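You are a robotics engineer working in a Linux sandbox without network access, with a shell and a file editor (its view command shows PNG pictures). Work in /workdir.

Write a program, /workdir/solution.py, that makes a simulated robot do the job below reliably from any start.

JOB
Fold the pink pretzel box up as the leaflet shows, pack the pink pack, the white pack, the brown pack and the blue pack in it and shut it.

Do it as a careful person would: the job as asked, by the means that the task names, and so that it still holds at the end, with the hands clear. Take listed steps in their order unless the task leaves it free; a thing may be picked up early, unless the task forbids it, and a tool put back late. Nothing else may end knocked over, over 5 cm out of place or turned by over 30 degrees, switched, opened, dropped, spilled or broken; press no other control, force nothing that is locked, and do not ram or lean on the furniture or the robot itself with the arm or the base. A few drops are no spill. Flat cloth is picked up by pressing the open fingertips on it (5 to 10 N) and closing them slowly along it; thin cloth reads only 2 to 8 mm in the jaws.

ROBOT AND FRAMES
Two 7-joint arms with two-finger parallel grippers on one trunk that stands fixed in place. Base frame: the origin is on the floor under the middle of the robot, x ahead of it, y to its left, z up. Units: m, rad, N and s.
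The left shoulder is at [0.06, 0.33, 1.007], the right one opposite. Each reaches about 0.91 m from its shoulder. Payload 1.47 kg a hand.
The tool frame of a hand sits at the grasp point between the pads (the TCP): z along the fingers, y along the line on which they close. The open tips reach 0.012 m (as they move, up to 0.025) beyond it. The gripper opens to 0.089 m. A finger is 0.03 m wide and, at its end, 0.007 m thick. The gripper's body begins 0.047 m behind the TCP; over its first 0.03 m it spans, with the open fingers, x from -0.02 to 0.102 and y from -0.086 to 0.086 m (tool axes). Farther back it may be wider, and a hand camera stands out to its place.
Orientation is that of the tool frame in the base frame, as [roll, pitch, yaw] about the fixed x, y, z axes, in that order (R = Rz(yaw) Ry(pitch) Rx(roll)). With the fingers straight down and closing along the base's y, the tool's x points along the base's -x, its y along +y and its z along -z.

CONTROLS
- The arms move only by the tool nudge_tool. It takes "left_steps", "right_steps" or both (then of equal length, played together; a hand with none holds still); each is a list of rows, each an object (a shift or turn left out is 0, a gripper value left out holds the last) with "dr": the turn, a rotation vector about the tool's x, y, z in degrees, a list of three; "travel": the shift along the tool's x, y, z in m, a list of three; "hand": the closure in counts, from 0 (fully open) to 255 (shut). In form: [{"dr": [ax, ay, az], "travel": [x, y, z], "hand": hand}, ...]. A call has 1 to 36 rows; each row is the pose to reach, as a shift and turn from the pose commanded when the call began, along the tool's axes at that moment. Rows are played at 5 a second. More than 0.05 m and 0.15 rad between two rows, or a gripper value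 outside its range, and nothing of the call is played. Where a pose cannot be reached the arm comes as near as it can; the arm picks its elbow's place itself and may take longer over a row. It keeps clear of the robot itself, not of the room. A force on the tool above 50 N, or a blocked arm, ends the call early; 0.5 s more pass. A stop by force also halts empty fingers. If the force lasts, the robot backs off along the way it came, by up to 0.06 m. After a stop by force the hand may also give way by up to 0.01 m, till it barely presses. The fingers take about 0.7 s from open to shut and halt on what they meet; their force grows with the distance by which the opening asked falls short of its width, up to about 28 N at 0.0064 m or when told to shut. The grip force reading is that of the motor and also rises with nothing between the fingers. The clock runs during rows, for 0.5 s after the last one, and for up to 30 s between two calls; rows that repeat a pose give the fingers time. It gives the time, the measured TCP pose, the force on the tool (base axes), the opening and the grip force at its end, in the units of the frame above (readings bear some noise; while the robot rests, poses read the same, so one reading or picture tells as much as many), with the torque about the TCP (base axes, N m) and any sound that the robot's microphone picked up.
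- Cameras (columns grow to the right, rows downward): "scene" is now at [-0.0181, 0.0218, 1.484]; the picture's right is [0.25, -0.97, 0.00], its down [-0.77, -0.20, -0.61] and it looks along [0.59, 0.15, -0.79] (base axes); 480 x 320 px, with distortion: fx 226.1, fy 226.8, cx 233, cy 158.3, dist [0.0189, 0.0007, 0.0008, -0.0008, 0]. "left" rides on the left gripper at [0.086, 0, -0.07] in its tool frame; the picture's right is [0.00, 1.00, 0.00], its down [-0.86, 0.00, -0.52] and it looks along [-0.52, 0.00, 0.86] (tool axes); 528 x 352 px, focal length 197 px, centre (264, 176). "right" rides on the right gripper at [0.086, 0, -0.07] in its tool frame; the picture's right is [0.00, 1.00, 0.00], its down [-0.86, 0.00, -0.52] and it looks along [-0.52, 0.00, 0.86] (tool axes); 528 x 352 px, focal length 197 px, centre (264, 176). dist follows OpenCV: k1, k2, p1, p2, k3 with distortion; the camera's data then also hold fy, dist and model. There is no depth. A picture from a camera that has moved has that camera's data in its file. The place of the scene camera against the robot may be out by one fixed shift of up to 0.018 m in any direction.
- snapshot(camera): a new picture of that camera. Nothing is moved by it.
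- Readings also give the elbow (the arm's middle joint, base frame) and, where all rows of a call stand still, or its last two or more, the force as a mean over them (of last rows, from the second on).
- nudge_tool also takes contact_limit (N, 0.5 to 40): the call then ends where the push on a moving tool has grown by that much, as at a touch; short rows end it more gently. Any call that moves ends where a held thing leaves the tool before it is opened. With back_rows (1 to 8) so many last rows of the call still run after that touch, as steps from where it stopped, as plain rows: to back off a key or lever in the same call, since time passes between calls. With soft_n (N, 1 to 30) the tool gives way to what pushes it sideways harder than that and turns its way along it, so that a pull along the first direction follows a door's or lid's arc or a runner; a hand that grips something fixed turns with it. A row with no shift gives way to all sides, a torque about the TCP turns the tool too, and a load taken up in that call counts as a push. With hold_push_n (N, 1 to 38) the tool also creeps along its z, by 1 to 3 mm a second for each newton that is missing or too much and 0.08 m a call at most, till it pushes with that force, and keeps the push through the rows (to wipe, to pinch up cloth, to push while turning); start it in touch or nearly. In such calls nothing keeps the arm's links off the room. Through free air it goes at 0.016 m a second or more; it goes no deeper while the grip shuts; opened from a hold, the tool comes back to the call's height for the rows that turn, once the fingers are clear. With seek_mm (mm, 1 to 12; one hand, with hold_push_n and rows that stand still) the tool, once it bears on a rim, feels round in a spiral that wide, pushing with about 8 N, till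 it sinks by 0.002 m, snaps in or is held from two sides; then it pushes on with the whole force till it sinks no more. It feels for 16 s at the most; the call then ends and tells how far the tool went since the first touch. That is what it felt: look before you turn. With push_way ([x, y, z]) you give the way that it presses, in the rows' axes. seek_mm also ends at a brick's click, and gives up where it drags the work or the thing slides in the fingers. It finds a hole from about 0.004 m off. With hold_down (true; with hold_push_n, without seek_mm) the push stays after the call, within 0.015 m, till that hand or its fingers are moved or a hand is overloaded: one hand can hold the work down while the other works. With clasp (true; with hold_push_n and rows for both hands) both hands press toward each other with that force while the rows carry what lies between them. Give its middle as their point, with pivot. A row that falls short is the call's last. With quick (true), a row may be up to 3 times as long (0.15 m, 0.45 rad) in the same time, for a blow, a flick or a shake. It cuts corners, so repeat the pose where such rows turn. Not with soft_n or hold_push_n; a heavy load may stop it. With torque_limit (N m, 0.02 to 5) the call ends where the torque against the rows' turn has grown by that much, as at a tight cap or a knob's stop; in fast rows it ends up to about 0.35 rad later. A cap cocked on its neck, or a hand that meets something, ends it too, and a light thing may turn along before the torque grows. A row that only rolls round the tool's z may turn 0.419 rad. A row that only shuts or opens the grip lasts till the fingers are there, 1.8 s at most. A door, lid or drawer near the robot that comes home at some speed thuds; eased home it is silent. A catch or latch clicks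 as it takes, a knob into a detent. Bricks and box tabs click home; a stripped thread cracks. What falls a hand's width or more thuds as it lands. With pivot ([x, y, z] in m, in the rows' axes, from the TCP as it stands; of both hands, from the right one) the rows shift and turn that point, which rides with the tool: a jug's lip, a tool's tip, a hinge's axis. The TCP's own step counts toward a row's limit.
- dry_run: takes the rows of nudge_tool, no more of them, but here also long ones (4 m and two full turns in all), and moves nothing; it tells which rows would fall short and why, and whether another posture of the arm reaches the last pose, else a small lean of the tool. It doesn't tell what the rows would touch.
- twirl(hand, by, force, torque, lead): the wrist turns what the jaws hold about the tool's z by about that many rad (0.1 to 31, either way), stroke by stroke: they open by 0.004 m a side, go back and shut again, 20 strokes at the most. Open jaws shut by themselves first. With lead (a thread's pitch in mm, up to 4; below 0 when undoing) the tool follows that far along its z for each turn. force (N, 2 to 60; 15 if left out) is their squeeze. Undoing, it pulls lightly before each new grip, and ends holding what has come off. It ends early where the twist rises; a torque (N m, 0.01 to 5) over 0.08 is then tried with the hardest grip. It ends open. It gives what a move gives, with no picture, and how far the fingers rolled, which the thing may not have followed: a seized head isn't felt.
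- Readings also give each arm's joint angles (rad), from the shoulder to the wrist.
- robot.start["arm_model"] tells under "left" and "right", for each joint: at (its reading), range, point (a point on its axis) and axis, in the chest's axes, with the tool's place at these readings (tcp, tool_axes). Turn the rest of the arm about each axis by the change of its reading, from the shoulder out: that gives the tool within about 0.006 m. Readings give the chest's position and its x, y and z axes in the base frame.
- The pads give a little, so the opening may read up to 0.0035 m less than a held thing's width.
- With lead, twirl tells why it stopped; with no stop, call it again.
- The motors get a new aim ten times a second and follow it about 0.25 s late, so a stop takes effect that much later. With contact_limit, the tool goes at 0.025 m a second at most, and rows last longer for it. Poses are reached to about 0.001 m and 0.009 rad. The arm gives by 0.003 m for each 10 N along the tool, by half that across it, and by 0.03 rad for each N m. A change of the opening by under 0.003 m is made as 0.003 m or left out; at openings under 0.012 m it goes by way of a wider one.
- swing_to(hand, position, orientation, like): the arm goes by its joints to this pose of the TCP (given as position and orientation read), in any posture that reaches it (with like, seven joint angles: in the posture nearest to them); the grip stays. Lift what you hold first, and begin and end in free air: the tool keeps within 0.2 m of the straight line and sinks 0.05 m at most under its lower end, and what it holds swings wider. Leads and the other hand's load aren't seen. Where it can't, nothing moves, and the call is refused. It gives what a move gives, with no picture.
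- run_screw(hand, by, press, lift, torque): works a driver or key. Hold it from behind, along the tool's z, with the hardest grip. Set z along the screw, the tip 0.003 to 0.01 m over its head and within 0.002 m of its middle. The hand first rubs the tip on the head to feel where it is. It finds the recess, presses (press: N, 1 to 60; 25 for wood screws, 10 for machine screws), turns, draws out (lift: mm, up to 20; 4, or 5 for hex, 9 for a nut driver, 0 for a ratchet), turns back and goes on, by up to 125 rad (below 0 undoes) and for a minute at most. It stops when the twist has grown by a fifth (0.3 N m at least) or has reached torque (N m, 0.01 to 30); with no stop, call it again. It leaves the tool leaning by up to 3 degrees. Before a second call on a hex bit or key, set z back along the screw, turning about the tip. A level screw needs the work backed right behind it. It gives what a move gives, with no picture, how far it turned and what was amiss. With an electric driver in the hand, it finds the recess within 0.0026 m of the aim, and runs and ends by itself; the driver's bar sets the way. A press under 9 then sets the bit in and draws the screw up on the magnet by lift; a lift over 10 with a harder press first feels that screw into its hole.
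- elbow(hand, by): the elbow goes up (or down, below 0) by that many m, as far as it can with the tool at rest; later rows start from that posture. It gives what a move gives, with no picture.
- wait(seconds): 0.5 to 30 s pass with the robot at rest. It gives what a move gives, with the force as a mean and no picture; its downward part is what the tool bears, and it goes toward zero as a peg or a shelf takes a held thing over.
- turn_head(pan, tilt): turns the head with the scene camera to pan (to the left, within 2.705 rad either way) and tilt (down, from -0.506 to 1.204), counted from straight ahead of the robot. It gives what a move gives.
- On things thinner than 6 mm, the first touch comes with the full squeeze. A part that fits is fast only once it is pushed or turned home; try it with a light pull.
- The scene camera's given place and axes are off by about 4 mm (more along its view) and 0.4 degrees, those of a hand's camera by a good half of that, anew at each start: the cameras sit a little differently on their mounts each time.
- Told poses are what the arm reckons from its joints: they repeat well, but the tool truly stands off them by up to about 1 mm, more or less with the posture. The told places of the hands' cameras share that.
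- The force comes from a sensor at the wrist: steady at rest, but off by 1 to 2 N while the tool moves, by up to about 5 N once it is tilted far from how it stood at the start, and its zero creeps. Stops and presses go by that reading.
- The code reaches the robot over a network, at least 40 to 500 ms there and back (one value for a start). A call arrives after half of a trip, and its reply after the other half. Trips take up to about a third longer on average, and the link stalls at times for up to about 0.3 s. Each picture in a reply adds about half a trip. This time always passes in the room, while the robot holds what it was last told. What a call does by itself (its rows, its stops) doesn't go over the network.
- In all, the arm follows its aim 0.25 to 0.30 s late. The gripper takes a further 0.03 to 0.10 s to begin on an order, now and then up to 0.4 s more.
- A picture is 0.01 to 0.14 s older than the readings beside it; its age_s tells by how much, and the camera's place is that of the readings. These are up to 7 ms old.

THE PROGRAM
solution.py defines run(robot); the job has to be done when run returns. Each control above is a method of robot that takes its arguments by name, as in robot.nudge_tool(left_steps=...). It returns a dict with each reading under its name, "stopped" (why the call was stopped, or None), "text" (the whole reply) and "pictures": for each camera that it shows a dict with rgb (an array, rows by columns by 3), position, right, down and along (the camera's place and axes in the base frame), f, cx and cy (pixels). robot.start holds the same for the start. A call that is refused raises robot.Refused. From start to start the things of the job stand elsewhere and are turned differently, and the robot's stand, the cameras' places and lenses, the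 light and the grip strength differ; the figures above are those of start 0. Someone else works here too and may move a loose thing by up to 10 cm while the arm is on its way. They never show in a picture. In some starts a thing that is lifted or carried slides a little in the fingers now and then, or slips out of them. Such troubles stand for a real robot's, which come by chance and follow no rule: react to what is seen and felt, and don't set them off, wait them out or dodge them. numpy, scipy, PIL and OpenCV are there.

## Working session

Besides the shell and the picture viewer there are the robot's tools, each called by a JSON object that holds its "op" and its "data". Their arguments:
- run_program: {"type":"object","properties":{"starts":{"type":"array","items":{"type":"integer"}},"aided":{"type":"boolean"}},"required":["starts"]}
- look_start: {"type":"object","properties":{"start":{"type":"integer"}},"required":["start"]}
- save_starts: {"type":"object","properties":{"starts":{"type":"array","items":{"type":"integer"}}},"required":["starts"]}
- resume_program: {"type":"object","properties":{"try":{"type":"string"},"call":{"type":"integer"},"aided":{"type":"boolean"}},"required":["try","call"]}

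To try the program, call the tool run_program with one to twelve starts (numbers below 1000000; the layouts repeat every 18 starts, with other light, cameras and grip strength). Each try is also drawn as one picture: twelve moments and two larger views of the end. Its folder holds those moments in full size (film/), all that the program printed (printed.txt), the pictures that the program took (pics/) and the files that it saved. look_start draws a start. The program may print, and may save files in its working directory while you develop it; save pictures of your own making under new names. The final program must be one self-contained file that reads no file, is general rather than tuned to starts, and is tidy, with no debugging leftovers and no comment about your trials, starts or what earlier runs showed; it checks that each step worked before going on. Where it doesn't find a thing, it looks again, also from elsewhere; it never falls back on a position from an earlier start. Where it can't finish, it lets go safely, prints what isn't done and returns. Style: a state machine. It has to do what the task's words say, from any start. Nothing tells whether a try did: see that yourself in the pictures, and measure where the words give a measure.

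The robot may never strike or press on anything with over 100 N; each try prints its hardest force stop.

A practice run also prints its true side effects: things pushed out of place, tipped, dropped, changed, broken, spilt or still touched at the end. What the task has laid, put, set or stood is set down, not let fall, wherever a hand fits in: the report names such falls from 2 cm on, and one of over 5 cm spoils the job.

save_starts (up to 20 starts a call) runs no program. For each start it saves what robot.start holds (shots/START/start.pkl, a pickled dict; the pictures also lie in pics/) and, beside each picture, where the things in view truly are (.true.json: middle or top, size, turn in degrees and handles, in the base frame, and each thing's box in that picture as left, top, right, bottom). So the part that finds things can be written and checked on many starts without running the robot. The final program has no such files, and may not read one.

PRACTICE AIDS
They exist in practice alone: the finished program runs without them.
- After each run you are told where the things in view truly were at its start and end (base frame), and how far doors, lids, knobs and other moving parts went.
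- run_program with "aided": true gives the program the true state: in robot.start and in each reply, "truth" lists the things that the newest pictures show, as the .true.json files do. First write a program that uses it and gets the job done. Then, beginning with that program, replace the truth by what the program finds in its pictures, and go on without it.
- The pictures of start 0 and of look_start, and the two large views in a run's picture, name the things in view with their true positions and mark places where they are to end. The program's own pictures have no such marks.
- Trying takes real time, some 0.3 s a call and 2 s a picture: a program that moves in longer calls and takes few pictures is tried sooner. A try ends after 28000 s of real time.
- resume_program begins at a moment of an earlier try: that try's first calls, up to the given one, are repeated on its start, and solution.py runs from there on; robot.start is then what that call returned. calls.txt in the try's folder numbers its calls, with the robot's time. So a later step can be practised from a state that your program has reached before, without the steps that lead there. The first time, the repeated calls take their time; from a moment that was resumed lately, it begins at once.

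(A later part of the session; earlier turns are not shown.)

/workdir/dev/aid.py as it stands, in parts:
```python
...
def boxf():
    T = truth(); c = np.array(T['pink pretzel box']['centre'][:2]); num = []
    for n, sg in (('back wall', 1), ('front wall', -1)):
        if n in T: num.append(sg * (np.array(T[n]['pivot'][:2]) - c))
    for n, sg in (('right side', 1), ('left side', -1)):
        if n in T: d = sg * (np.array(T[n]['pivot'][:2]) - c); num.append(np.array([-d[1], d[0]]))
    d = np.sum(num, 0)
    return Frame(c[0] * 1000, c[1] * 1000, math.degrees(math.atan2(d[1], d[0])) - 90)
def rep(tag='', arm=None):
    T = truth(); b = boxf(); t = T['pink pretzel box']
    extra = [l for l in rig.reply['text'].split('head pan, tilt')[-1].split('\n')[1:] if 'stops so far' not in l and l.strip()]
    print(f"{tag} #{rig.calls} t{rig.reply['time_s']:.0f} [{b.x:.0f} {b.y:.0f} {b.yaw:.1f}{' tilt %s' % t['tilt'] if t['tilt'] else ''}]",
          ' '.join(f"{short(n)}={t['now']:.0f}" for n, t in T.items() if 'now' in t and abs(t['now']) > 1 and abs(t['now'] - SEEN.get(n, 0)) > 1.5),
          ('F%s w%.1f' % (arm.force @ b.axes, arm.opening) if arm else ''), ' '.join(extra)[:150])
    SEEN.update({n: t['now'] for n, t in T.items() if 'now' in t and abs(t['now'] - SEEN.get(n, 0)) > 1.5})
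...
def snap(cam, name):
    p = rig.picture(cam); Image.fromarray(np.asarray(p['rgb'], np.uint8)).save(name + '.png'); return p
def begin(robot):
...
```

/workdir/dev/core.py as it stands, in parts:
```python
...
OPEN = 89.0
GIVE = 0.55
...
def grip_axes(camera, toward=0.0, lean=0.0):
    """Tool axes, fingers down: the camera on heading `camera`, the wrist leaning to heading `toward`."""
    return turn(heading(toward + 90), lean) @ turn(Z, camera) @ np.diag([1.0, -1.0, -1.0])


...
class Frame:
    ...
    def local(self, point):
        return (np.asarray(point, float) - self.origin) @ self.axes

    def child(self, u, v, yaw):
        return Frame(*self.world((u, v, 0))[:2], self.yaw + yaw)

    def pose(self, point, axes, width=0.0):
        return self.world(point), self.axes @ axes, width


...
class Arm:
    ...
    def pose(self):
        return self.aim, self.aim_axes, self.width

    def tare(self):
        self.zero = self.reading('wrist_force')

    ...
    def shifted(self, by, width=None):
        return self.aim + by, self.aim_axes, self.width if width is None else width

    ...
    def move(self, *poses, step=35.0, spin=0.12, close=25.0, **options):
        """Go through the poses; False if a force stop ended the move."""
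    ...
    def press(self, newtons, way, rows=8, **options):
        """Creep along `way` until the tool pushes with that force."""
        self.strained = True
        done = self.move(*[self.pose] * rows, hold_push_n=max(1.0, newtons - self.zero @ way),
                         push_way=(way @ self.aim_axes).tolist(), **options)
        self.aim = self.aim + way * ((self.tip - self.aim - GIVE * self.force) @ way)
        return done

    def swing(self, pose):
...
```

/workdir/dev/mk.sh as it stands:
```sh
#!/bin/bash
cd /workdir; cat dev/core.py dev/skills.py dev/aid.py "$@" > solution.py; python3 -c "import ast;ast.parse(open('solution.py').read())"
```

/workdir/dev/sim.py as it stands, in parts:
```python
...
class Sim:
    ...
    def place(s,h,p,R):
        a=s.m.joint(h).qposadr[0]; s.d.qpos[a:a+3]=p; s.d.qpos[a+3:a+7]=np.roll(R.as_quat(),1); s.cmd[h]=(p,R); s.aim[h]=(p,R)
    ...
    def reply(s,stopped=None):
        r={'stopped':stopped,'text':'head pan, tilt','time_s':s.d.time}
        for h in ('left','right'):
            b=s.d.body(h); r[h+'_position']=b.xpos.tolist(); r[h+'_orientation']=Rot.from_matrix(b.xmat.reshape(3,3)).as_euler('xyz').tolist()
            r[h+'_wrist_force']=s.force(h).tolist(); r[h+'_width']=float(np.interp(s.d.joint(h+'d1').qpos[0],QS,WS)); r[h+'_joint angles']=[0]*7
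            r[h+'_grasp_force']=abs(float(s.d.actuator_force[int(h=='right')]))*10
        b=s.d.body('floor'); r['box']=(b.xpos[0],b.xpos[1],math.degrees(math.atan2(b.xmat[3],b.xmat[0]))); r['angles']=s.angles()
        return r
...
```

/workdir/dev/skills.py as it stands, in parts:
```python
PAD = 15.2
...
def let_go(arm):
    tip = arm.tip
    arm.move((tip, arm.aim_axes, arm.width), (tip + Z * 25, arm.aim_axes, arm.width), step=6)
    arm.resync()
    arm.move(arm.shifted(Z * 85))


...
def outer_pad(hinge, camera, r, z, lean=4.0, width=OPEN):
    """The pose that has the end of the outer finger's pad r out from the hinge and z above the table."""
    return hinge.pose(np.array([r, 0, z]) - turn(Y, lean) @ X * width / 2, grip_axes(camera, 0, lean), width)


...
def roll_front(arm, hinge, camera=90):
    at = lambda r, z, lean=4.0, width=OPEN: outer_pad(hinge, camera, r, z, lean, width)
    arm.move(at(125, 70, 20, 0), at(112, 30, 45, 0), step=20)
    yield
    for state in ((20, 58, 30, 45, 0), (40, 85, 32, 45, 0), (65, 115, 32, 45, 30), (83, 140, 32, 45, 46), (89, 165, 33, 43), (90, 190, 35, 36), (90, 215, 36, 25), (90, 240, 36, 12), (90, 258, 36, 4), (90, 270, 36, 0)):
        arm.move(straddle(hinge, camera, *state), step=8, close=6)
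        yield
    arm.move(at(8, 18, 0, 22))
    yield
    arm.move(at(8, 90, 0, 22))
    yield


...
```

{"op": "resume_program", "data": {"try": "025_start7", "call": 88, "aided": true}}

```text
start 7: the program ran to its end; ended at 173 s after 15 calls; force stops 4, the hardest at 69 N; side effects: wb box is still touched; wb box inner is still touched; picture: runs/026_start7/film.png
truly, at the start (base frame, m): pink pretzel box middle [0.465, 0.055, 0.741], turned 6.0 degrees; pink pack middle [0.476, -0.217, 0.75], turned -96.0 degrees; pink pretzel box inside top [0.465, 0.056, 0.742], turned 6.0 degrees; white pack middle [0.384, -0.176, 0.75], turned 12.0 degrees; brown pack middle [0.593, -0.194, 0.75], turned 177.0 degrees; blue pack middle [0.692, -0.148, 0.75], turned -115.0 degrees; pink pretzel box left side middle [0.355, 0.044, 0.741], turned to -0.0 degrees (shut 90.0, open 0.0); pink pretzel box left front ear middle [0.366, -0.069, 0.741], turned to 0.0 degrees (shut 90.0, open 0.0); pink pretzel box left back ear middle [0.344, 0.157, 0.741], turned to 0.0 degrees (shut 90.0, open 0.0); pink pretzel box front wall middle [0.476, -0.059, 0.741], turned to -0.0 degrees (shut 90.0, open 0.0); pink pretzel box back wall middle [0.454, 0.168, 0.741], turned to -0.0 degrees (shut 90.0, open 0.0); pink pretzel box wall top middle [0.479, -0.088, 0.741], turned to -0.0 degrees (shut 90.0, open 0.0); pink pretzel box inner wall middle [0.481, -0.117, 0.741], turned to -0.0 degrees (shut 90.0, open 0.0); pink pretzel box right side middle [0.575, 0.065, 0.741], turned to 0.0 degrees (shut 90.0, open 0.0); pink pretzel box right front ear middle [0.586, -0.048, 0.741], turned to -0.0 degrees (shut 90.0, open 0.0); pink pretzel box right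 back ear middle [0.564, 0.178, 0.741], turned to 0.0 degrees (shut 90.0, open 0.0)
truly, at the end (base frame, m): pink pretzel box middle [0.464, 0.059, 0.741], turned 6.0 degrees; pink pack middle [0.476, -0.217, 0.75], turned -96.0 degrees; pink pretzel box inside top [0.464, 0.06, 0.742], turned 6.0 degrees; white pack middle [0.383, -0.176, 0.75], turned 13.0 degrees; brown pack middle [0.593, -0.194, 0.75], turned 177.0 degrees; blue pack middle [0.692, -0.148, 0.75], turned -115.0 degrees; pink pretzel box inner wall middle [0.473, -0.018, 0.82], turned to 11.4 degrees (shut 90.0, open 0.0); pink pretzel box wall top middle [0.475, -0.035, 0.796], turned to 36.3 degrees (shut 90.0, open 0.0); pink pretzel box back wall middle [0.452, 0.173, 0.741], turned to 0.0 degrees (shut 90.0, open 0.0); pink pretzel box right back ear middle [0.519, 0.154, 0.775], turned to 82.6 degrees (shut 90.0, open 0.0); pink pretzel box left back ear middle [0.391, 0.14, 0.775], turned to 82.9 degrees (shut 90.0, open 0.0); pink pretzel box front wall middle [0.474, -0.032, 0.768], turned to 80.5 degrees (shut 90.0, open 0.0); pink pretzel box left front ear middle [0.41, -0.034, 0.775], turned to 86.3 degrees (shut 90.0, open 0.0); pink pretzel box right front ear middle [0.537, -0.02, 0.775], turned to 86.4 degrees (shut 90.0, open 0.0); pink pretzel box right side middle [0.556, 0.069, 0.767], turned to 72.5 degrees (shut 90.0, open 0.0); pink pretzel box left side middle [0.373, 0.049, 0.767], turned to 72.4 degrees (shut 90.0, open 0.0)
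truly, parts that move: pink pretzel box left side turns from 90 (shut) to 0 (open) degrees: -0 at the start, -0 to 82 on the way, 72.4 at the end; pink pretzel box left front ear turns from 90 (shut) to 0 (open) degrees: 0 at the start, 0 to 147.6 on the way, 86.3 at the end; pink pretzel box left back ear turns from 90 (shut) to 0 (open) degrees: 0 at the start, 0 to 83.1 on the way, 82.9 at the end; pink pretzel box front wall turns from 90 (shut) to 0 (open) degrees: -0 at the start, -0 to 102.4 on the way, 80.5 at the end; pink pretzel box back wall turns from 90 (shut) to 0 (open) degrees: -0 at the start, -0 to -0 on the way, 0 at the end; pink pretzel box wall top turns from 90 (shut) to 0 (open) degrees: -0 at the start, -0 to 60 on the way, 36.3 at the end; pink pretzel box inner wall turns from 90 (shut) to 0 (open) degrees: -0 at the start, -0.6 to 20.6 on the way, 11.4 at the end; pink pretzel box right side turns from 90 (shut) to 0 (open) degrees: 0 at the start, 0 to 82 on the way, 72.5 at the end
start #1 ttaken [463 55 5.5] iw=4 lbe=83 rbe=83 wt=28 ls=62 rs=62 rfe=84 fw=14 lfe=82  
roll #2 t155.9 [463 55 5.5]  F[-0.1 -0.1 -0.2] w0.0 
roll #3 t157.7 [463 55 5.5] iw=6 wt=36 fw=25 F[-0.1 -0.6 -0.4] w0.0 
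roll #4 t159.3 [463 55 5.5] iw=8 wt=43 fw=39 F[-0.6 -0.6 -0.4] w0.0 
roll #5 t160.8 [463 55 5.5] wt=48 fw=62 F[-0.2 -0.9  0.3] w29.5 
roll #6 t162.2 [463 55 5.5] wt=50 iw=10 fw=80 lfe=96 rfe=96 F[-0.1 -0.7  1.1] w46.4 
roll #7 t163.4 [463 55 5.5] wt=57 iw=13 fw=90 lfe=120 rfe=120 ls=68 rs=68 F[0.  0.5 4. ] w50.4 
roll #8 t165.0 [463 55 5.5] wt=60 iw=15 fw=101 lfe=146 rfe=147 ls=81 rs=81 F[-0.4  4.2 10.8] w52.4 
roll #9 t166.0 [463 55 5.5] iw=18 F[-10.9   1.5  33.4] w44.5 
  STOP right stopped in row 3 (right hand): the force on the tool passed its limit at 52 N (the readings are from after the stop); the commanded pose is now the measured one
roll #10 t167.5 [464 56 6.1] wt=52 iw=21 rfe=145 lfe=144 F[-1.8 -5.   8.2] w26.5 stopped in row 3 (right hand): the force on the tool passed its limit at 52 N (the readings are from after the stop); the commanded pose is now the me
  STOP right stopped in row 5 (right hand): the force on the tool passed its limit at 62 N (the readings are from after the stop); the commanded pose is now the measured one
roll #11 t169.0 [465 56 6.2] wt=54 iw=15 rfe=140 lfe=140 ls=79 rs=79 F[-0.5 -1.9  5.7] w14.4 stopped in row 5 (right hand): the force on the tool passed its limit at 62 N (the readings are from after the stop); the commanded pose is now the me
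  STOP right stopped in row 6 (right hand): the force on the tool passed its limit at 58 N (the readings are from after the stop); the commanded pose is now the measured one
roll #12 t170.8 [465 56 6.0] wt=56 rfe=136 lfe=136 F[-0.8  0.4  3.9] w2.3 stopped in row 6 (right hand): the force on the tool passed its limit at 58 N (the readings are from after the stop); the commanded pose is now the me
  STOP right stopped in row 2 (right hand): the force on the tool passed its limit at 69 N (the readings are from after the stop); the commanded pose is now the measured one
roll #13 t172.0 [464 59 6.2] wt=34 iw=20 fw=102 rfe=130 lfe=130 rs=74 ls=74 F[ 0.2 -0.1  4.7] w23.9 stopped in row 2 (right hand): the force on the tool passed its limit at 69 N (the readings are from after the stop); the commanded pose is now the me
roll #14 t173.0 [464 59 6.2] iw=11 wt=36 fw=81 lfe=86 rfe=86 F[-0.1 -0.2  0. ] w20.0 
end #15 ttaken [464 59 6.2]   
taken
```

```bash
cd /workdir
cat >> dev/skills.py <<'EOF'


def raise_side(arm, box, su, v):
    """Push a side that has sagged outward upright again."""
    at = lambda u, z: box.pose((su * (u + PAD), v, z), grip_axes(0))
    arm.move(at(124, 85), at(124, 36), step=25)
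    arm.move(at(86, 36), at(104, 40), step=10)
    arm.move(at(108, 85))


def hold_ears(arm, box, newtons=16):
    """Press on both back ears: that keeps the sides upright and the box in place."""
    at = lambda z: box.pose((0, 88, z), grip_axes(90), OPEN)
    arm.move(arm.shifted(0 * Z, OPEN))
    arm.swing(at(110))
    arm.move(at(72))
    arm.tare()
    arm.move(at(53), step=4)
    arm.press(newtons, -Z, rows=10)
    arm.move(arm.shifted(arm.force * (GIVE, GIVE, 0)))
    arm.press(newtons, -Z, rows=4, hold_down=True)
EOF
cat > dev/t2.py <<'EOF'
def run(robot):
    rig,L,R=begin(robot)
    B=boxf(); rep('start')
    L.aim=L.aim-Z*15
    R.move(R.shifted(Z*20,0)); R.swing(B.pose((140,-40,110),grip_axes(0)))
    for su in (1,-1): raise_side(R,B,su,-40); rep('side')
    R.swing(outer_pad(B.child(0,-87.1,-90),90,125,110,4,0))
    let_go(L); B=boxf(); hold_ears(L,B); rep('ears',L); print(B.local(L.tip))
    H=boxf().child(0,-87.1,-90)
    for _ in roll_front(R,H):
        rep('roll',R)
        if rig.reply['stopped'] or np.linalg.norm(R.force)>25: break
    snap('right','a'); rep('end')
EOF
sed -i "s/ t{rig.reply\['text'\].split('time_s:')\[-1\].split()\[0\]}/ t{rig.reply['time_s']:.0f}/" dev/aid.py
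dev/mk.sh dev/t2.py
```

```text
(no output)
```

{"op": "resume_program", "data": {"try": "025_start7", "call": 88, "aided": true}}

```text
start 7: the program ran to its end; ended at 202 s after 33 calls; force stops 0; side effects: wb box right back ear is still touched; wb box left back ear is still touched; picture: runs/027_start7/film.png
truly, at the start (base frame, m): pink pretzel box middle [0.465, 0.055, 0.741], turned 6.0 degrees; pink pack middle [0.476, -0.217, 0.75], turned -96.0 degrees; pink pretzel box inside top [0.465, 0.056, 0.742], turned 6.0 degrees; white pack middle [0.384, -0.176, 0.75], turned 12.0 degrees; brown pack middle [0.593, -0.194, 0.75], turned 177.0 degrees; blue pack middle [0.692, -0.148, 0.75], turned -115.0 degrees; pink pretzel box left side middle [0.355, 0.044, 0.741], turned to -0.0 degrees (shut 90.0, open 0.0); pink pretzel box left front ear middle [0.366, -0.069, 0.741], turned to 0.0 degrees (shut 90.0, open 0.0); pink pretzel box left back ear middle [0.344, 0.157, 0.741], turned to 0.0 degrees (shut 90.0, open 0.0); pink pretzel box front wall middle [0.476, -0.059, 0.741], turned to -0.0 degrees (shut 90.0, open 0.0); pink pretzel box back wall middle [0.454, 0.168, 0.741], turned to -0.0 degrees (shut 90.0, open 0.0); pink pretzel box wall top middle [0.479, -0.088, 0.741], turned to -0.0 degrees (shut 90.0, open 0.0); pink pretzel box inner wall middle [0.481, -0.117, 0.741], turned to -0.0 degrees (shut 90.0, open 0.0); pink pretzel box right side middle [0.575, 0.065, 0.741], turned to 0.0 degrees (shut 90.0, open 0.0); pink pretzel box right front ear middle [0.586, -0.048, 0.741], turned to -0.0 degrees (shut 90.0, open 0.0); pink pretzel box right back ear middle [0.564, 0.178, 0.741], turned to 0.0 degrees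 (shut 90.0, open 0.0)
truly, at the end (base frame, m): pink pretzel box middle [0.458, 0.057, 0.741], turned 6.0 degrees; pink pack middle [0.476, -0.217, 0.75], turned -96.0 degrees; pink pretzel box inside top [0.458, 0.058, 0.742], turned 6.0 degrees; white pack middle [0.383, -0.176, 0.75], turned 13.0 degrees; brown pack middle [0.593, -0.194, 0.75], turned 177.0 degrees; blue pack middle [0.692, -0.148, 0.75], turned -115.0 degrees; pink pretzel box back wall middle [0.446, 0.17, 0.741], turned to 0.0 degrees (shut 90.0, open 0.0); pink pretzel box right back ear middle [0.503, 0.15, 0.767], turned to 83.8 degrees (shut 90.0, open 0.0); pink pretzel box left back ear middle [0.395, 0.138, 0.767], turned to 84.7 degrees (shut 90.0, open 0.0); pink pretzel box left front ear middle [0.413, -0.037, 0.767], turned to 81.6 degrees (shut 90.0, open 0.0); pink pretzel box right front ear middle [0.52, -0.025, 0.767], turned to 83.5 degrees (shut 90.0, open 0.0); pink pretzel box front wall middle [0.469, -0.057, 0.741], turned to 0.2 degrees (shut 90.0, open 0.0); pink pretzel box right side middle [0.54, 0.065, 0.768], turned to 91.5 degrees (shut 90.0, open 0.0); pink pretzel box left side middle [0.376, 0.048, 0.768], turned to 91.5 degrees (shut 90.0, open 0.0); pink pretzel box wall top middle [0.472, -0.086, 0.742], turned to 28.1 degrees (shut 90.0, open 0.0); pink pretzel box inner wall middle [0.475, -0.11, 0.758], turned to 3.5 degrees (shut 90.0, open 0.0)
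truly, parts that move: pink pretzel box left side turns from 90 (shut) to 0 (open) degrees: -0 at the start, -0 to 91.5 on the way, 91.5 at the end; pink pretzel box left front ear turns from 90 (shut) to 0 (open) degrees: 0 at the start, 0 to 82.1 on the way, 81.6 at the end; pink pretzel box left back ear turns from 90 (shut) to 0 (open) degrees: 0 at the start, 0 to 84.7 on the way, 84.7 at the end; pink pretzel box front wall turns from 90 (shut) to 0 (open) degrees: -0 at the start, -0 to 14.5 on the way, 0.2 at the end; pink pretzel box back wall turns from 90 (shut) to 0 (open) degrees: -0 at the start, -0 to -0 on the way, 0 at the end; pink pretzel box wall top turns from 90 (shut) to 0 (open) degrees: -0 at the start, -0 to 28.2 on the way, 28.1 at the end; pink pretzel box inner wall turns from 90 (shut) to 0 (open) degrees: -0 at the start, -0 to 3.5 on the way, 3.5 at the end; pink pretzel box right side turns from 90 (shut) to 0 (open) degrees: 0 at the start, 0 to 91.5 on the way, 91.5 at the end
start #1 t153 [463 55 5.5] iw=4 lbe=83 rbe=83 wt=28 ls=62 rs=62 rfe=84 fw=14 lfe=82  
side #6 t160 [463 55 5.5] rs=74  
side #9 t166 [463 55 5.5] ls=74  
  SHORT left [-6.8  2.6 -0.9]
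ears #19 t183 [458 57 5.7] rs=92 ls=92 F[-1.1 -0.6 15.7] w91.6 
[ 0.9 86.3 41.6]
roll #20 t186 [458 57 5.5]  F[-0.1 -0.1 -0.2] w0.0 
roll #21 t188 [458 57 5.5]  F[-0.2  0.  -0.2] w0.0 
roll #22 t190 [458 57 5.7]  F[-0.1  0.  -0.3] w0.0 
roll #23 t191 [458 57 5.7]  F[-0.3 -0.1 -0.1] w29.5 
roll #24 t193 [458 57 5.7]  F[-0.1 -0.3  0. ] w46.4 
roll #25 t194 [458 57 5.7]  F[-0.2  0.  -0.1] w49.1 
roll #26 t195 [458 57 5.7]  F[-0.1 -0.2 -0.1] w49.1 
roll #27 t196 [458 57 5.9]  F[-0.1 -0.2 -0.2] w39.2 
roll #28 t197 [458 57 5.9]  F[ 0.   0.1 -0.1] w24.5 
roll #29 t198 [458 57 5.9]  F[-0.1  0.  -0.4] w13.7 
roll #30 t199 [458 57 5.9]  F[ 0.1 -0.2 -0.2] w5.9 
roll #31 t200 [458 57 5.9]  F[-0.1  0.   0. ] w22.0 
roll #32 t202 [458 57 5.9]  F[-0.1  0.   0.1] w22.0 
end #33 t202 [458 57 5.9] lbe=85
```

```bash
cd /workdir && tail -16 runs/027_start7/calls.txt | head -3; python3 - <<'EOF'
p='/workdir/dev/skills.py'; s=open(p).read()
s=s.replace("    arm.move(at(125, 70, 20, 0), at(112, 30, 45, 0), step=20)\n","    arm.move(at(130, 70, 20, 0), at(130, 25, 45, 0), step=20)\n    arm.move(at(122, 11, 45, 0), at(90, 12, 45, 0), step=8)\n")
open(p,'w').write(s)
EOF
cat > dev/t2.py <<'EOF'
def run(robot):
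    rig,L,R=begin(robot)
    B=boxf(); rep('start')
    H=boxf().child(0,-87.1,-90)
    for _ in roll_front(R,H):
        rep('roll',R)
        if rig.reply['stopped'] or np.linalg.norm(R.force)>25: break
    snap('right','a'); snap('left','b'); rep('end')
EOF
dev/mk.sh dev/t2.py
```

```text
106 182.0 s nudge_tool
107 183.3 s nudge_tool
108 186.1 s nudge_tool
```

{"op": "resume_program", "data": {"try": "027_start7", "call": 107, "aided": true}}

```text
start 7: the program ran to its end; ended at 200 s after 13 calls; force stops 0; side effects: wb box front is still touched; wb box inner is still touched; wb box right back ear is still touched; wb box left back ear is still touched; picture: runs/028_start7/film.png
truly, at the start (base frame, m): pink pretzel box middle [0.465, 0.055, 0.741], turned 6.0 degrees; pink pack middle [0.476, -0.217, 0.75], turned -96.0 degrees; pink pretzel box inside top [0.465, 0.056, 0.742], turned 6.0 degrees; white pack middle [0.384, -0.176, 0.75], turned 12.0 degrees; brown pack middle [0.593, -0.194, 0.75], turned 177.0 degrees; blue pack middle [0.692, -0.148, 0.75], turned -115.0 degrees; pink pretzel box left side middle [0.355, 0.044, 0.741], turned to -0.0 degrees (shut 90.0, open 0.0); pink pretzel box left front ear middle [0.366, -0.069, 0.741], turned to 0.0 degrees (shut 90.0, open 0.0); pink pretzel box left back ear middle [0.344, 0.157, 0.741], turned to 0.0 degrees (shut 90.0, open 0.0); pink pretzel box front wall middle [0.476, -0.059, 0.741], turned to -0.0 degrees (shut 90.0, open 0.0); pink pretzel box back wall middle [0.454, 0.168, 0.741], turned to -0.0 degrees (shut 90.0, open 0.0); pink pretzel box wall top middle [0.479, -0.088, 0.741], turned to -0.0 degrees (shut 90.0, open 0.0); pink pretzel box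 inner wall middle [0.481, -0.117, 0.741], turned to -0.0 degrees (shut 90.0, open 0.0); pink pretzel box right side middle [0.575, 0.065, 0.741], turned to 0.0 degrees (shut 90.0, open 0.0); pink pretzel box right front ear middle [0.586, -0.048, 0.741], turned to -0.0 degrees (shut 90.0, open 0.0); pink pretzel box right back ear middle [0.564, 0.178, 0.741], turned to 0.0 degrees (shut 90.0, open 0.0)
truly, at the end (base frame, m): pink pretzel box middle [0.458, 0.057, 0.741], turned 6.0 degrees; pink pack middle [0.473, -0.185, 0.75], turned -96.0 degrees; pink pretzel box inside top [0.458, 0.058, 0.742], turned 6.0 degrees; white pack middle [0.383, -0.176, 0.75], turned 13.0 degrees; brown pack middle [0.593, -0.194, 0.75], turned 177.0 degrees; pink pretzel box wall top middle [0.467, -0.027, 0.795], turned to 79.0 degrees (shut 90.0, open 0.0); pink pretzel box inner wall middle [0.465, -0.011, 0.773], turned to 69.6 degrees (shut 90.0, open 0.0); pink pretzel box front wall middle [0.467, -0.029, 0.768], turned to 90.1 degrees (shut 90.0, open 0.0); pink pretzel box back wall middle [0.446, 0.171, 0.741], turned to 0.1 degrees (shut 90.0, open 0.0); pink pretzel box left back ear middle [0.395, 0.138, 0.767], turned to 84.9 degrees (shut 90.0, open 0.0); pink pretzel box right back ear middle [0.503, 0.15, 0.767], turned to 84.3 degrees (shut 90.0, open 0.0); pink pretzel box left side middle [0.376, 0.049, 0.768], turned to 91.5 degrees (shut 90.0, open 0.0); pink pretzel box right side middle [0.54, 0.066, 0.768], turned to 91.4 degrees (shut 90.0, open 0.0); pink pretzel box lid middle [0.435, 0.281, 0.741], turned to -0.1 degrees (shut 90.0, open 0.0); pink pretzel box left lid wing middle [0.334, 0.274, 0.741], turned to 0.0 degrees (shut 90.0, open 0.0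); pink pretzel box right lid wing middle [0.536, 0.295, 0.741], turned to 0.0 degrees (shut 90.0, open 0.0)
truly, parts that move: pink pretzel box left side turns from 90 (shut) to 0 (open) degrees: -0 at the start, -0 to 91.6 on the way, 91.5 at the end; pink pretzel box left front ear turns from 90 (shut) to 0 (open) degrees: 0 at the start, 0 to 89.7 on the way, 89.7 at the end; pink pretzel box left back ear turns from 90 (shut) to 0 (open) degrees: 0 at the start, 0 to 89.7 on the way, 84.9 at the end; pink pretzel box front wall turns from 90 (shut) to 0 (open) degrees: -0 at the start, -0 to 90.1 on the way, 90.1 at the end; pink pretzel box back wall turns from 90 (shut) to 0 (open) degrees: -0 at the start, -0 to 5.5 on the way, 0.1 at the end; pink pretzel box wall top turns from 90 (shut) to 0 (open) degrees: -0 at the start, -0 to 79 on the way, 79 at the end; pink pretzel box inner wall turns from 90 (shut) to 0 (open) degrees: -0 at the start, -0 to 69.7 on the way, 69.6 at the end; pink pretzel box right side turns from 90 (shut) to 0 (open) degrees: 0 at the start, 0 to 91.6 on the way, 91.4 at the end
start #1 t183 [458 57 5.7] rbe=84 lbe=85 rs=92 ls=92 iw=4 wt=28 rfe=84  
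roll #3 t188 [458 57 5.7] iw=6 wt=35 lfe=82 F[-0.1 -0.5  0.4] w0.0 
roll #4 t190 [458 57 5.7 tilt 4] iw=10 wt=49 bw=4 rbe=87 lbe=88 fw=10 F[-0.2 -0.8 -0.6] w0.0 
roll #5 t192 [458 57 5.9 tilt 5] iw=11 wt=56 bw=6 lbe=90 rbe=89 fw=25 lfe=84 ls=89 rs=90 F[-0.6 -1.7 -0.3] w0.0 
roll #6 t193 [458 57 5.7 tilt 4] wt=48 iw=10 bw=4 fw=63 rfe=89 lfe=89 ls=92 rs=92 F[ 0.5 -1.1  0.2] w30.4 
roll #7 t195 [458 57 5.7 tilt 2] wt=46 fw=86 F[-0.4 -0.8  0.6] w46.1 
roll #8 t196 [458 57 5.7 tilt 1] wt=64 iw=13 fw=90 bw=1 F[-0.4 -1.1  1.3] w49.1 
roll #9 t197 [458 57 5.9] wt=76 iw=23 lbe=86 rbe=85 F[ 0.6 -0.2  1.8] w49.1 
roll #10 t198 [458 57 5.9] wt=78 iw=46 F[-0.8  0.6  1.4] w39.2 
  STOP right stopped in row 3 (right hand): the held thing left the tool; the commanded pose is now the measured one
roll #11 t200 [458 57 5.9] iw=70 F[0.3 1.2 0.4] w26.8 stopped in row 3 (right hand): the held thing left the tool; the commanded pose is now the measured one
end #13 t200 [458 57 5.9]
```

```bash
cd /workdir && ls && ls dev runs && cat dev/core.py
```

```text
dev
pics
runs
shots
solution.py
start0
tmp
dev:
aid.py
base.py
core.py
geo.py
kin.py
maps.py
mk.sh
mont.py
off.py
ortho.py
sim.py
skills.py
t1.py
t2.py

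runs:
002_start0
003_start0
004_start10
005_start0
006_start0
007_start0
008_start0
009_start0
010_start7
011_start7
012_start7
013_start7
014_start7
015_start7
016_start7
017_start7
018_start7
019_start7
020_start7
021_start7
022_start7
023_start7
024_start7
025_start7
026_start7
027_start7
028_start7
import math

import cv2
import numpy as np
from scipy.spatial.transform import Rotation

X, Y, Z = np.eye(3)
HANDS = ('left', 'right')
TABLE = 740.0
OPEN = 89.0
GIVE = 0.55


def turn(axis, degrees):
    return Rotation.from_rotvec(np.asarray(axis, float) * math.radians(degrees)).as_matrix()


def heading(degrees):
    return turn(Z, degrees) @ X


def grip_axes(camera, toward=0.0, lean=0.0):
    """Tool axes, fingers down: the camera on heading `camera`, the wrist leaning to heading `toward`."""
    return turn(heading(toward + 90), lean) @ turn(Z, camera) @ np.diag([1.0, -1.0, -1.0])


def tip_reach(width):
    """How far the finger tips stand out beyond the TCP; they swing on an arc."""
    return -30.0 + math.sqrt(55.0 ** 2 - (width / 2 - 9.0) ** 2) + 0.2


class Frame:
    """A place on the table: x, y in mm and a heading in degrees."""

    def __init__(self, x, y, yaw):
        self.x, self.y, self.yaw = x, y, yaw
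        self.origin, self.axes = np.array([x, y, TABLE]), turn(Z, yaw)

    def world(self, point):
        return self.origin + np.asarray(point, float) @ self.axes.T

    def local(self, point):
        return (np.asarray(point, float) - self.origin) @ self.axes

    def child(self, u, v, yaw):
        return Frame(*self.world((u, v, 0))[:2], self.yaw + yaw)

    def pose(self, point, axes, width=0.0):
        return self.world(point), self.axes @ axes, width


class Kinematics:
    def __init__(self, start, hand):
        model, chest = start['arm_model'][hand], np.array(start['chest position'])
        self.rest = np.array(model['at'])
        self.points = (np.array(model['point']) + chest) * 1000
        self.axes = np.array(model['axis']) / np.linalg.norm(model['axis'], axis=1)[:, None]
        self.tcp = (np.array(model['tcp']) + chest) * 1000
        self.tool = np.array(model['tool_axes']).T
        self.sign = -1 if hand == 'left' else 1

    def forward(self, q):
        turns = Rotation.from_rotvec(self.axes * (q - self.rest)[:, None]).as_matrix()
        R, t, points, axes = np.eye(3), np.zeros(3), np.empty((7, 3)), np.empty((7, 3))
        for i in range(7):
            points[i], axes[i] = R @ self.points[i] + t, R @ self.axes[i]
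            t, R = t + R @ (self.points[i] - turns[i] @ self.points[i]), R @ turns[i]
        return R @ self.tcp + t, R @ self.tool, points, axes

    def inverse(self, tcp, tool):
        """Joint angles with the elbow up, and the distance in mm by which they miss."""
        bearing = math.atan2(tcp[1] - self.points[0][1], tcp[0] - self.points[0][0])
        q = np.array([self.sign * bearing, 0.3, 0.0, 1.8, 0.0, 1.0, 0.0])
        roll = self.forward(q)[1].T @ tool
        q[6] = self.sign * math.atan2(roll[1, 0] - roll[0, 1], roll[0, 0] + roll[1, 1])
        free = [0, 1, 3, 4, 5, 6]
        for _ in range(60):
            t, R, points, axes = self.forward(q)
            miss = np.r_[tcp - t, 300 * Rotation.from_matrix(tool @ R.T).as_rotvec()]
            if np.linalg.norm(miss) < 0.2:
                break
            J = np.vstack([np.cross(axes, t - points).T, 300 * axes.T])[:, free]
            dq = np.linalg.solve(J.T @ J + 400 * np.eye(6), J.T @ miss)
            q[free] += dq / max(1, np.abs(dq).max() / 0.4)
        q[6] = (q[6] + math.pi) % (2 * math.pi) - math.pi
        return q, np.linalg.norm(miss)


class Arm:
    """One arm. A pose is (point midway between the finger tips in mm, tool axes, opening in mm)."""

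    def __init__(self, rig, hand):
        self.rig, self.hand = rig, hand
        self.kinematics = Kinematics(rig.robot.start, hand) if 'arm_model' in rig.robot.start else None
        self.width, self.zero = self.opening, np.zeros(3)
        self.resync()

    def reading(self, name):
        return np.array(self.rig.reply[self.hand + '_' + name])

    @property
    def axes(self):
        return Rotation.from_euler('xyz', self.reading('orientation')).as_matrix()

    @property
    def opening(self):
        return float(self.reading('width')) * 1000

    @property
    def tip(self):
        return self.reading('position') * 1000 + self.axes[:, 2] * tip_reach(self.width)

    @property
    def force(self):
        return self.reading('wrist_force') - self.zero

    @property
    def pose(self):
        return self.aim, self.aim_axes, self.width

    def tare(self):
        self.zero = self.reading('wrist_force')

    def resync(self):
        self.aim, self.aim_axes, self.strained = self.tip, self.axes, False

    def shifted(self, by, width=None):
        return self.aim + by, self.aim_axes, self.width if width is None else width

    def rows(self, poses):
        tcp0 = self.aim - self.aim_axes[:, 2] * tip_reach(self.width)
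        return [{'travel': ((tip - R[:, 2] * tip_reach(width) - tcp0) @ self.aim_axes / 1000).tolist(),
                 'dr': Rotation.from_matrix(self.aim_axes.T @ R).as_rotvec(degrees=True).tolist(),
                 'hand': int(round(255 * (1 - width / OPEN)))} for tip, R, width in poses]

    def subdivide(self, poses, step, spin, close):
        out, (p0, R0, w0) = [], self.pose
        for p1, R1, w1 in poses:
            twist = Rotation.from_matrix(R0.T @ R1).as_rotvec()
            angle = np.linalg.norm(twist)
            n = math.ceil(max(1, np.linalg.norm(p1 - p0) / step, angle / spin, abs(w1 - w0) / close))
            out += [(p0 + (p1 - p0) * k, R0 @ Rotation.from_rotvec(twist * k).as_matrix(), w0 + (w1 - w0) * k)
                    for k in np.arange(1, n + 1) / n]
            p0, R0, w0 = p1, R1, w1
        return out

    def move(self, *poses, step=35.0, spin=0.12, close=25.0, **options):
        """Go through the poses; False if a force stop ended the move."""
        poses = self.subdivide(poses, step, spin, close)
        for i in range(0, len(poses), 36):
            batch = poses[i:i + 36]
            self.rig.call('nudge_tool', **{self.hand + '_steps': self.rows(batch)}, **options)
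            self.aim, self.aim_axes, self.width = batch[-1]
            if self.rig.reply['stopped']:
                print('  STOP', self.hand, self.rig.reply['stopped'])
                self.resync()
                return False
            if not self.strained and np.linalg.norm(self.tip - self.aim) > 4 + np.linalg.norm(self.force):
                print('  SHORT', self.hand, (self.tip - self.aim).round(1))
                self.resync()
        return True

    def press(self, newtons, way, rows=8, **options):
        """Creep along `way` until the tool pushes with that force."""
        self.strained = True
        done = self.move(*[self.pose] * rows, hold_push_n=max(1.0, newtons - self.zero @ way),
                         push_way=(way @ self.aim_axes).tolist(), **options)
        self.aim = self.aim + way * ((self.tip - self.aim - GIVE * self.force) @ way)
        return done

    def swing(self, pose):
        tip, R, width = pose
        tcp = tip - R[:, 2] * tip_reach(self.width)
        like = self.kinematics.inverse(tcp, R)[0]
        self.rig.call('swing_to', hand=self.hand, position=(tcp / 1000).tolist(),
                      orientation=Rotation.from_matrix(R).as_euler('xyz').tolist(), like=like.tolist())
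        self.aim, self.aim_axes, self.strained = tip, R, False


class Rig:
    def __init__(self, robot):
        self.robot, self.reply = robot, robot.start
        self.left, self.right = Arm(self, 'left'), Arm(self, 'right')

    def call(self, control, **arguments):
        self.reply = {**self.reply, **getattr(self.robot, control)(**arguments)}
        return self.reply

    def picture(self, camera):
        return self.call('snapshot', camera=camera)['pictures'][camera]
```

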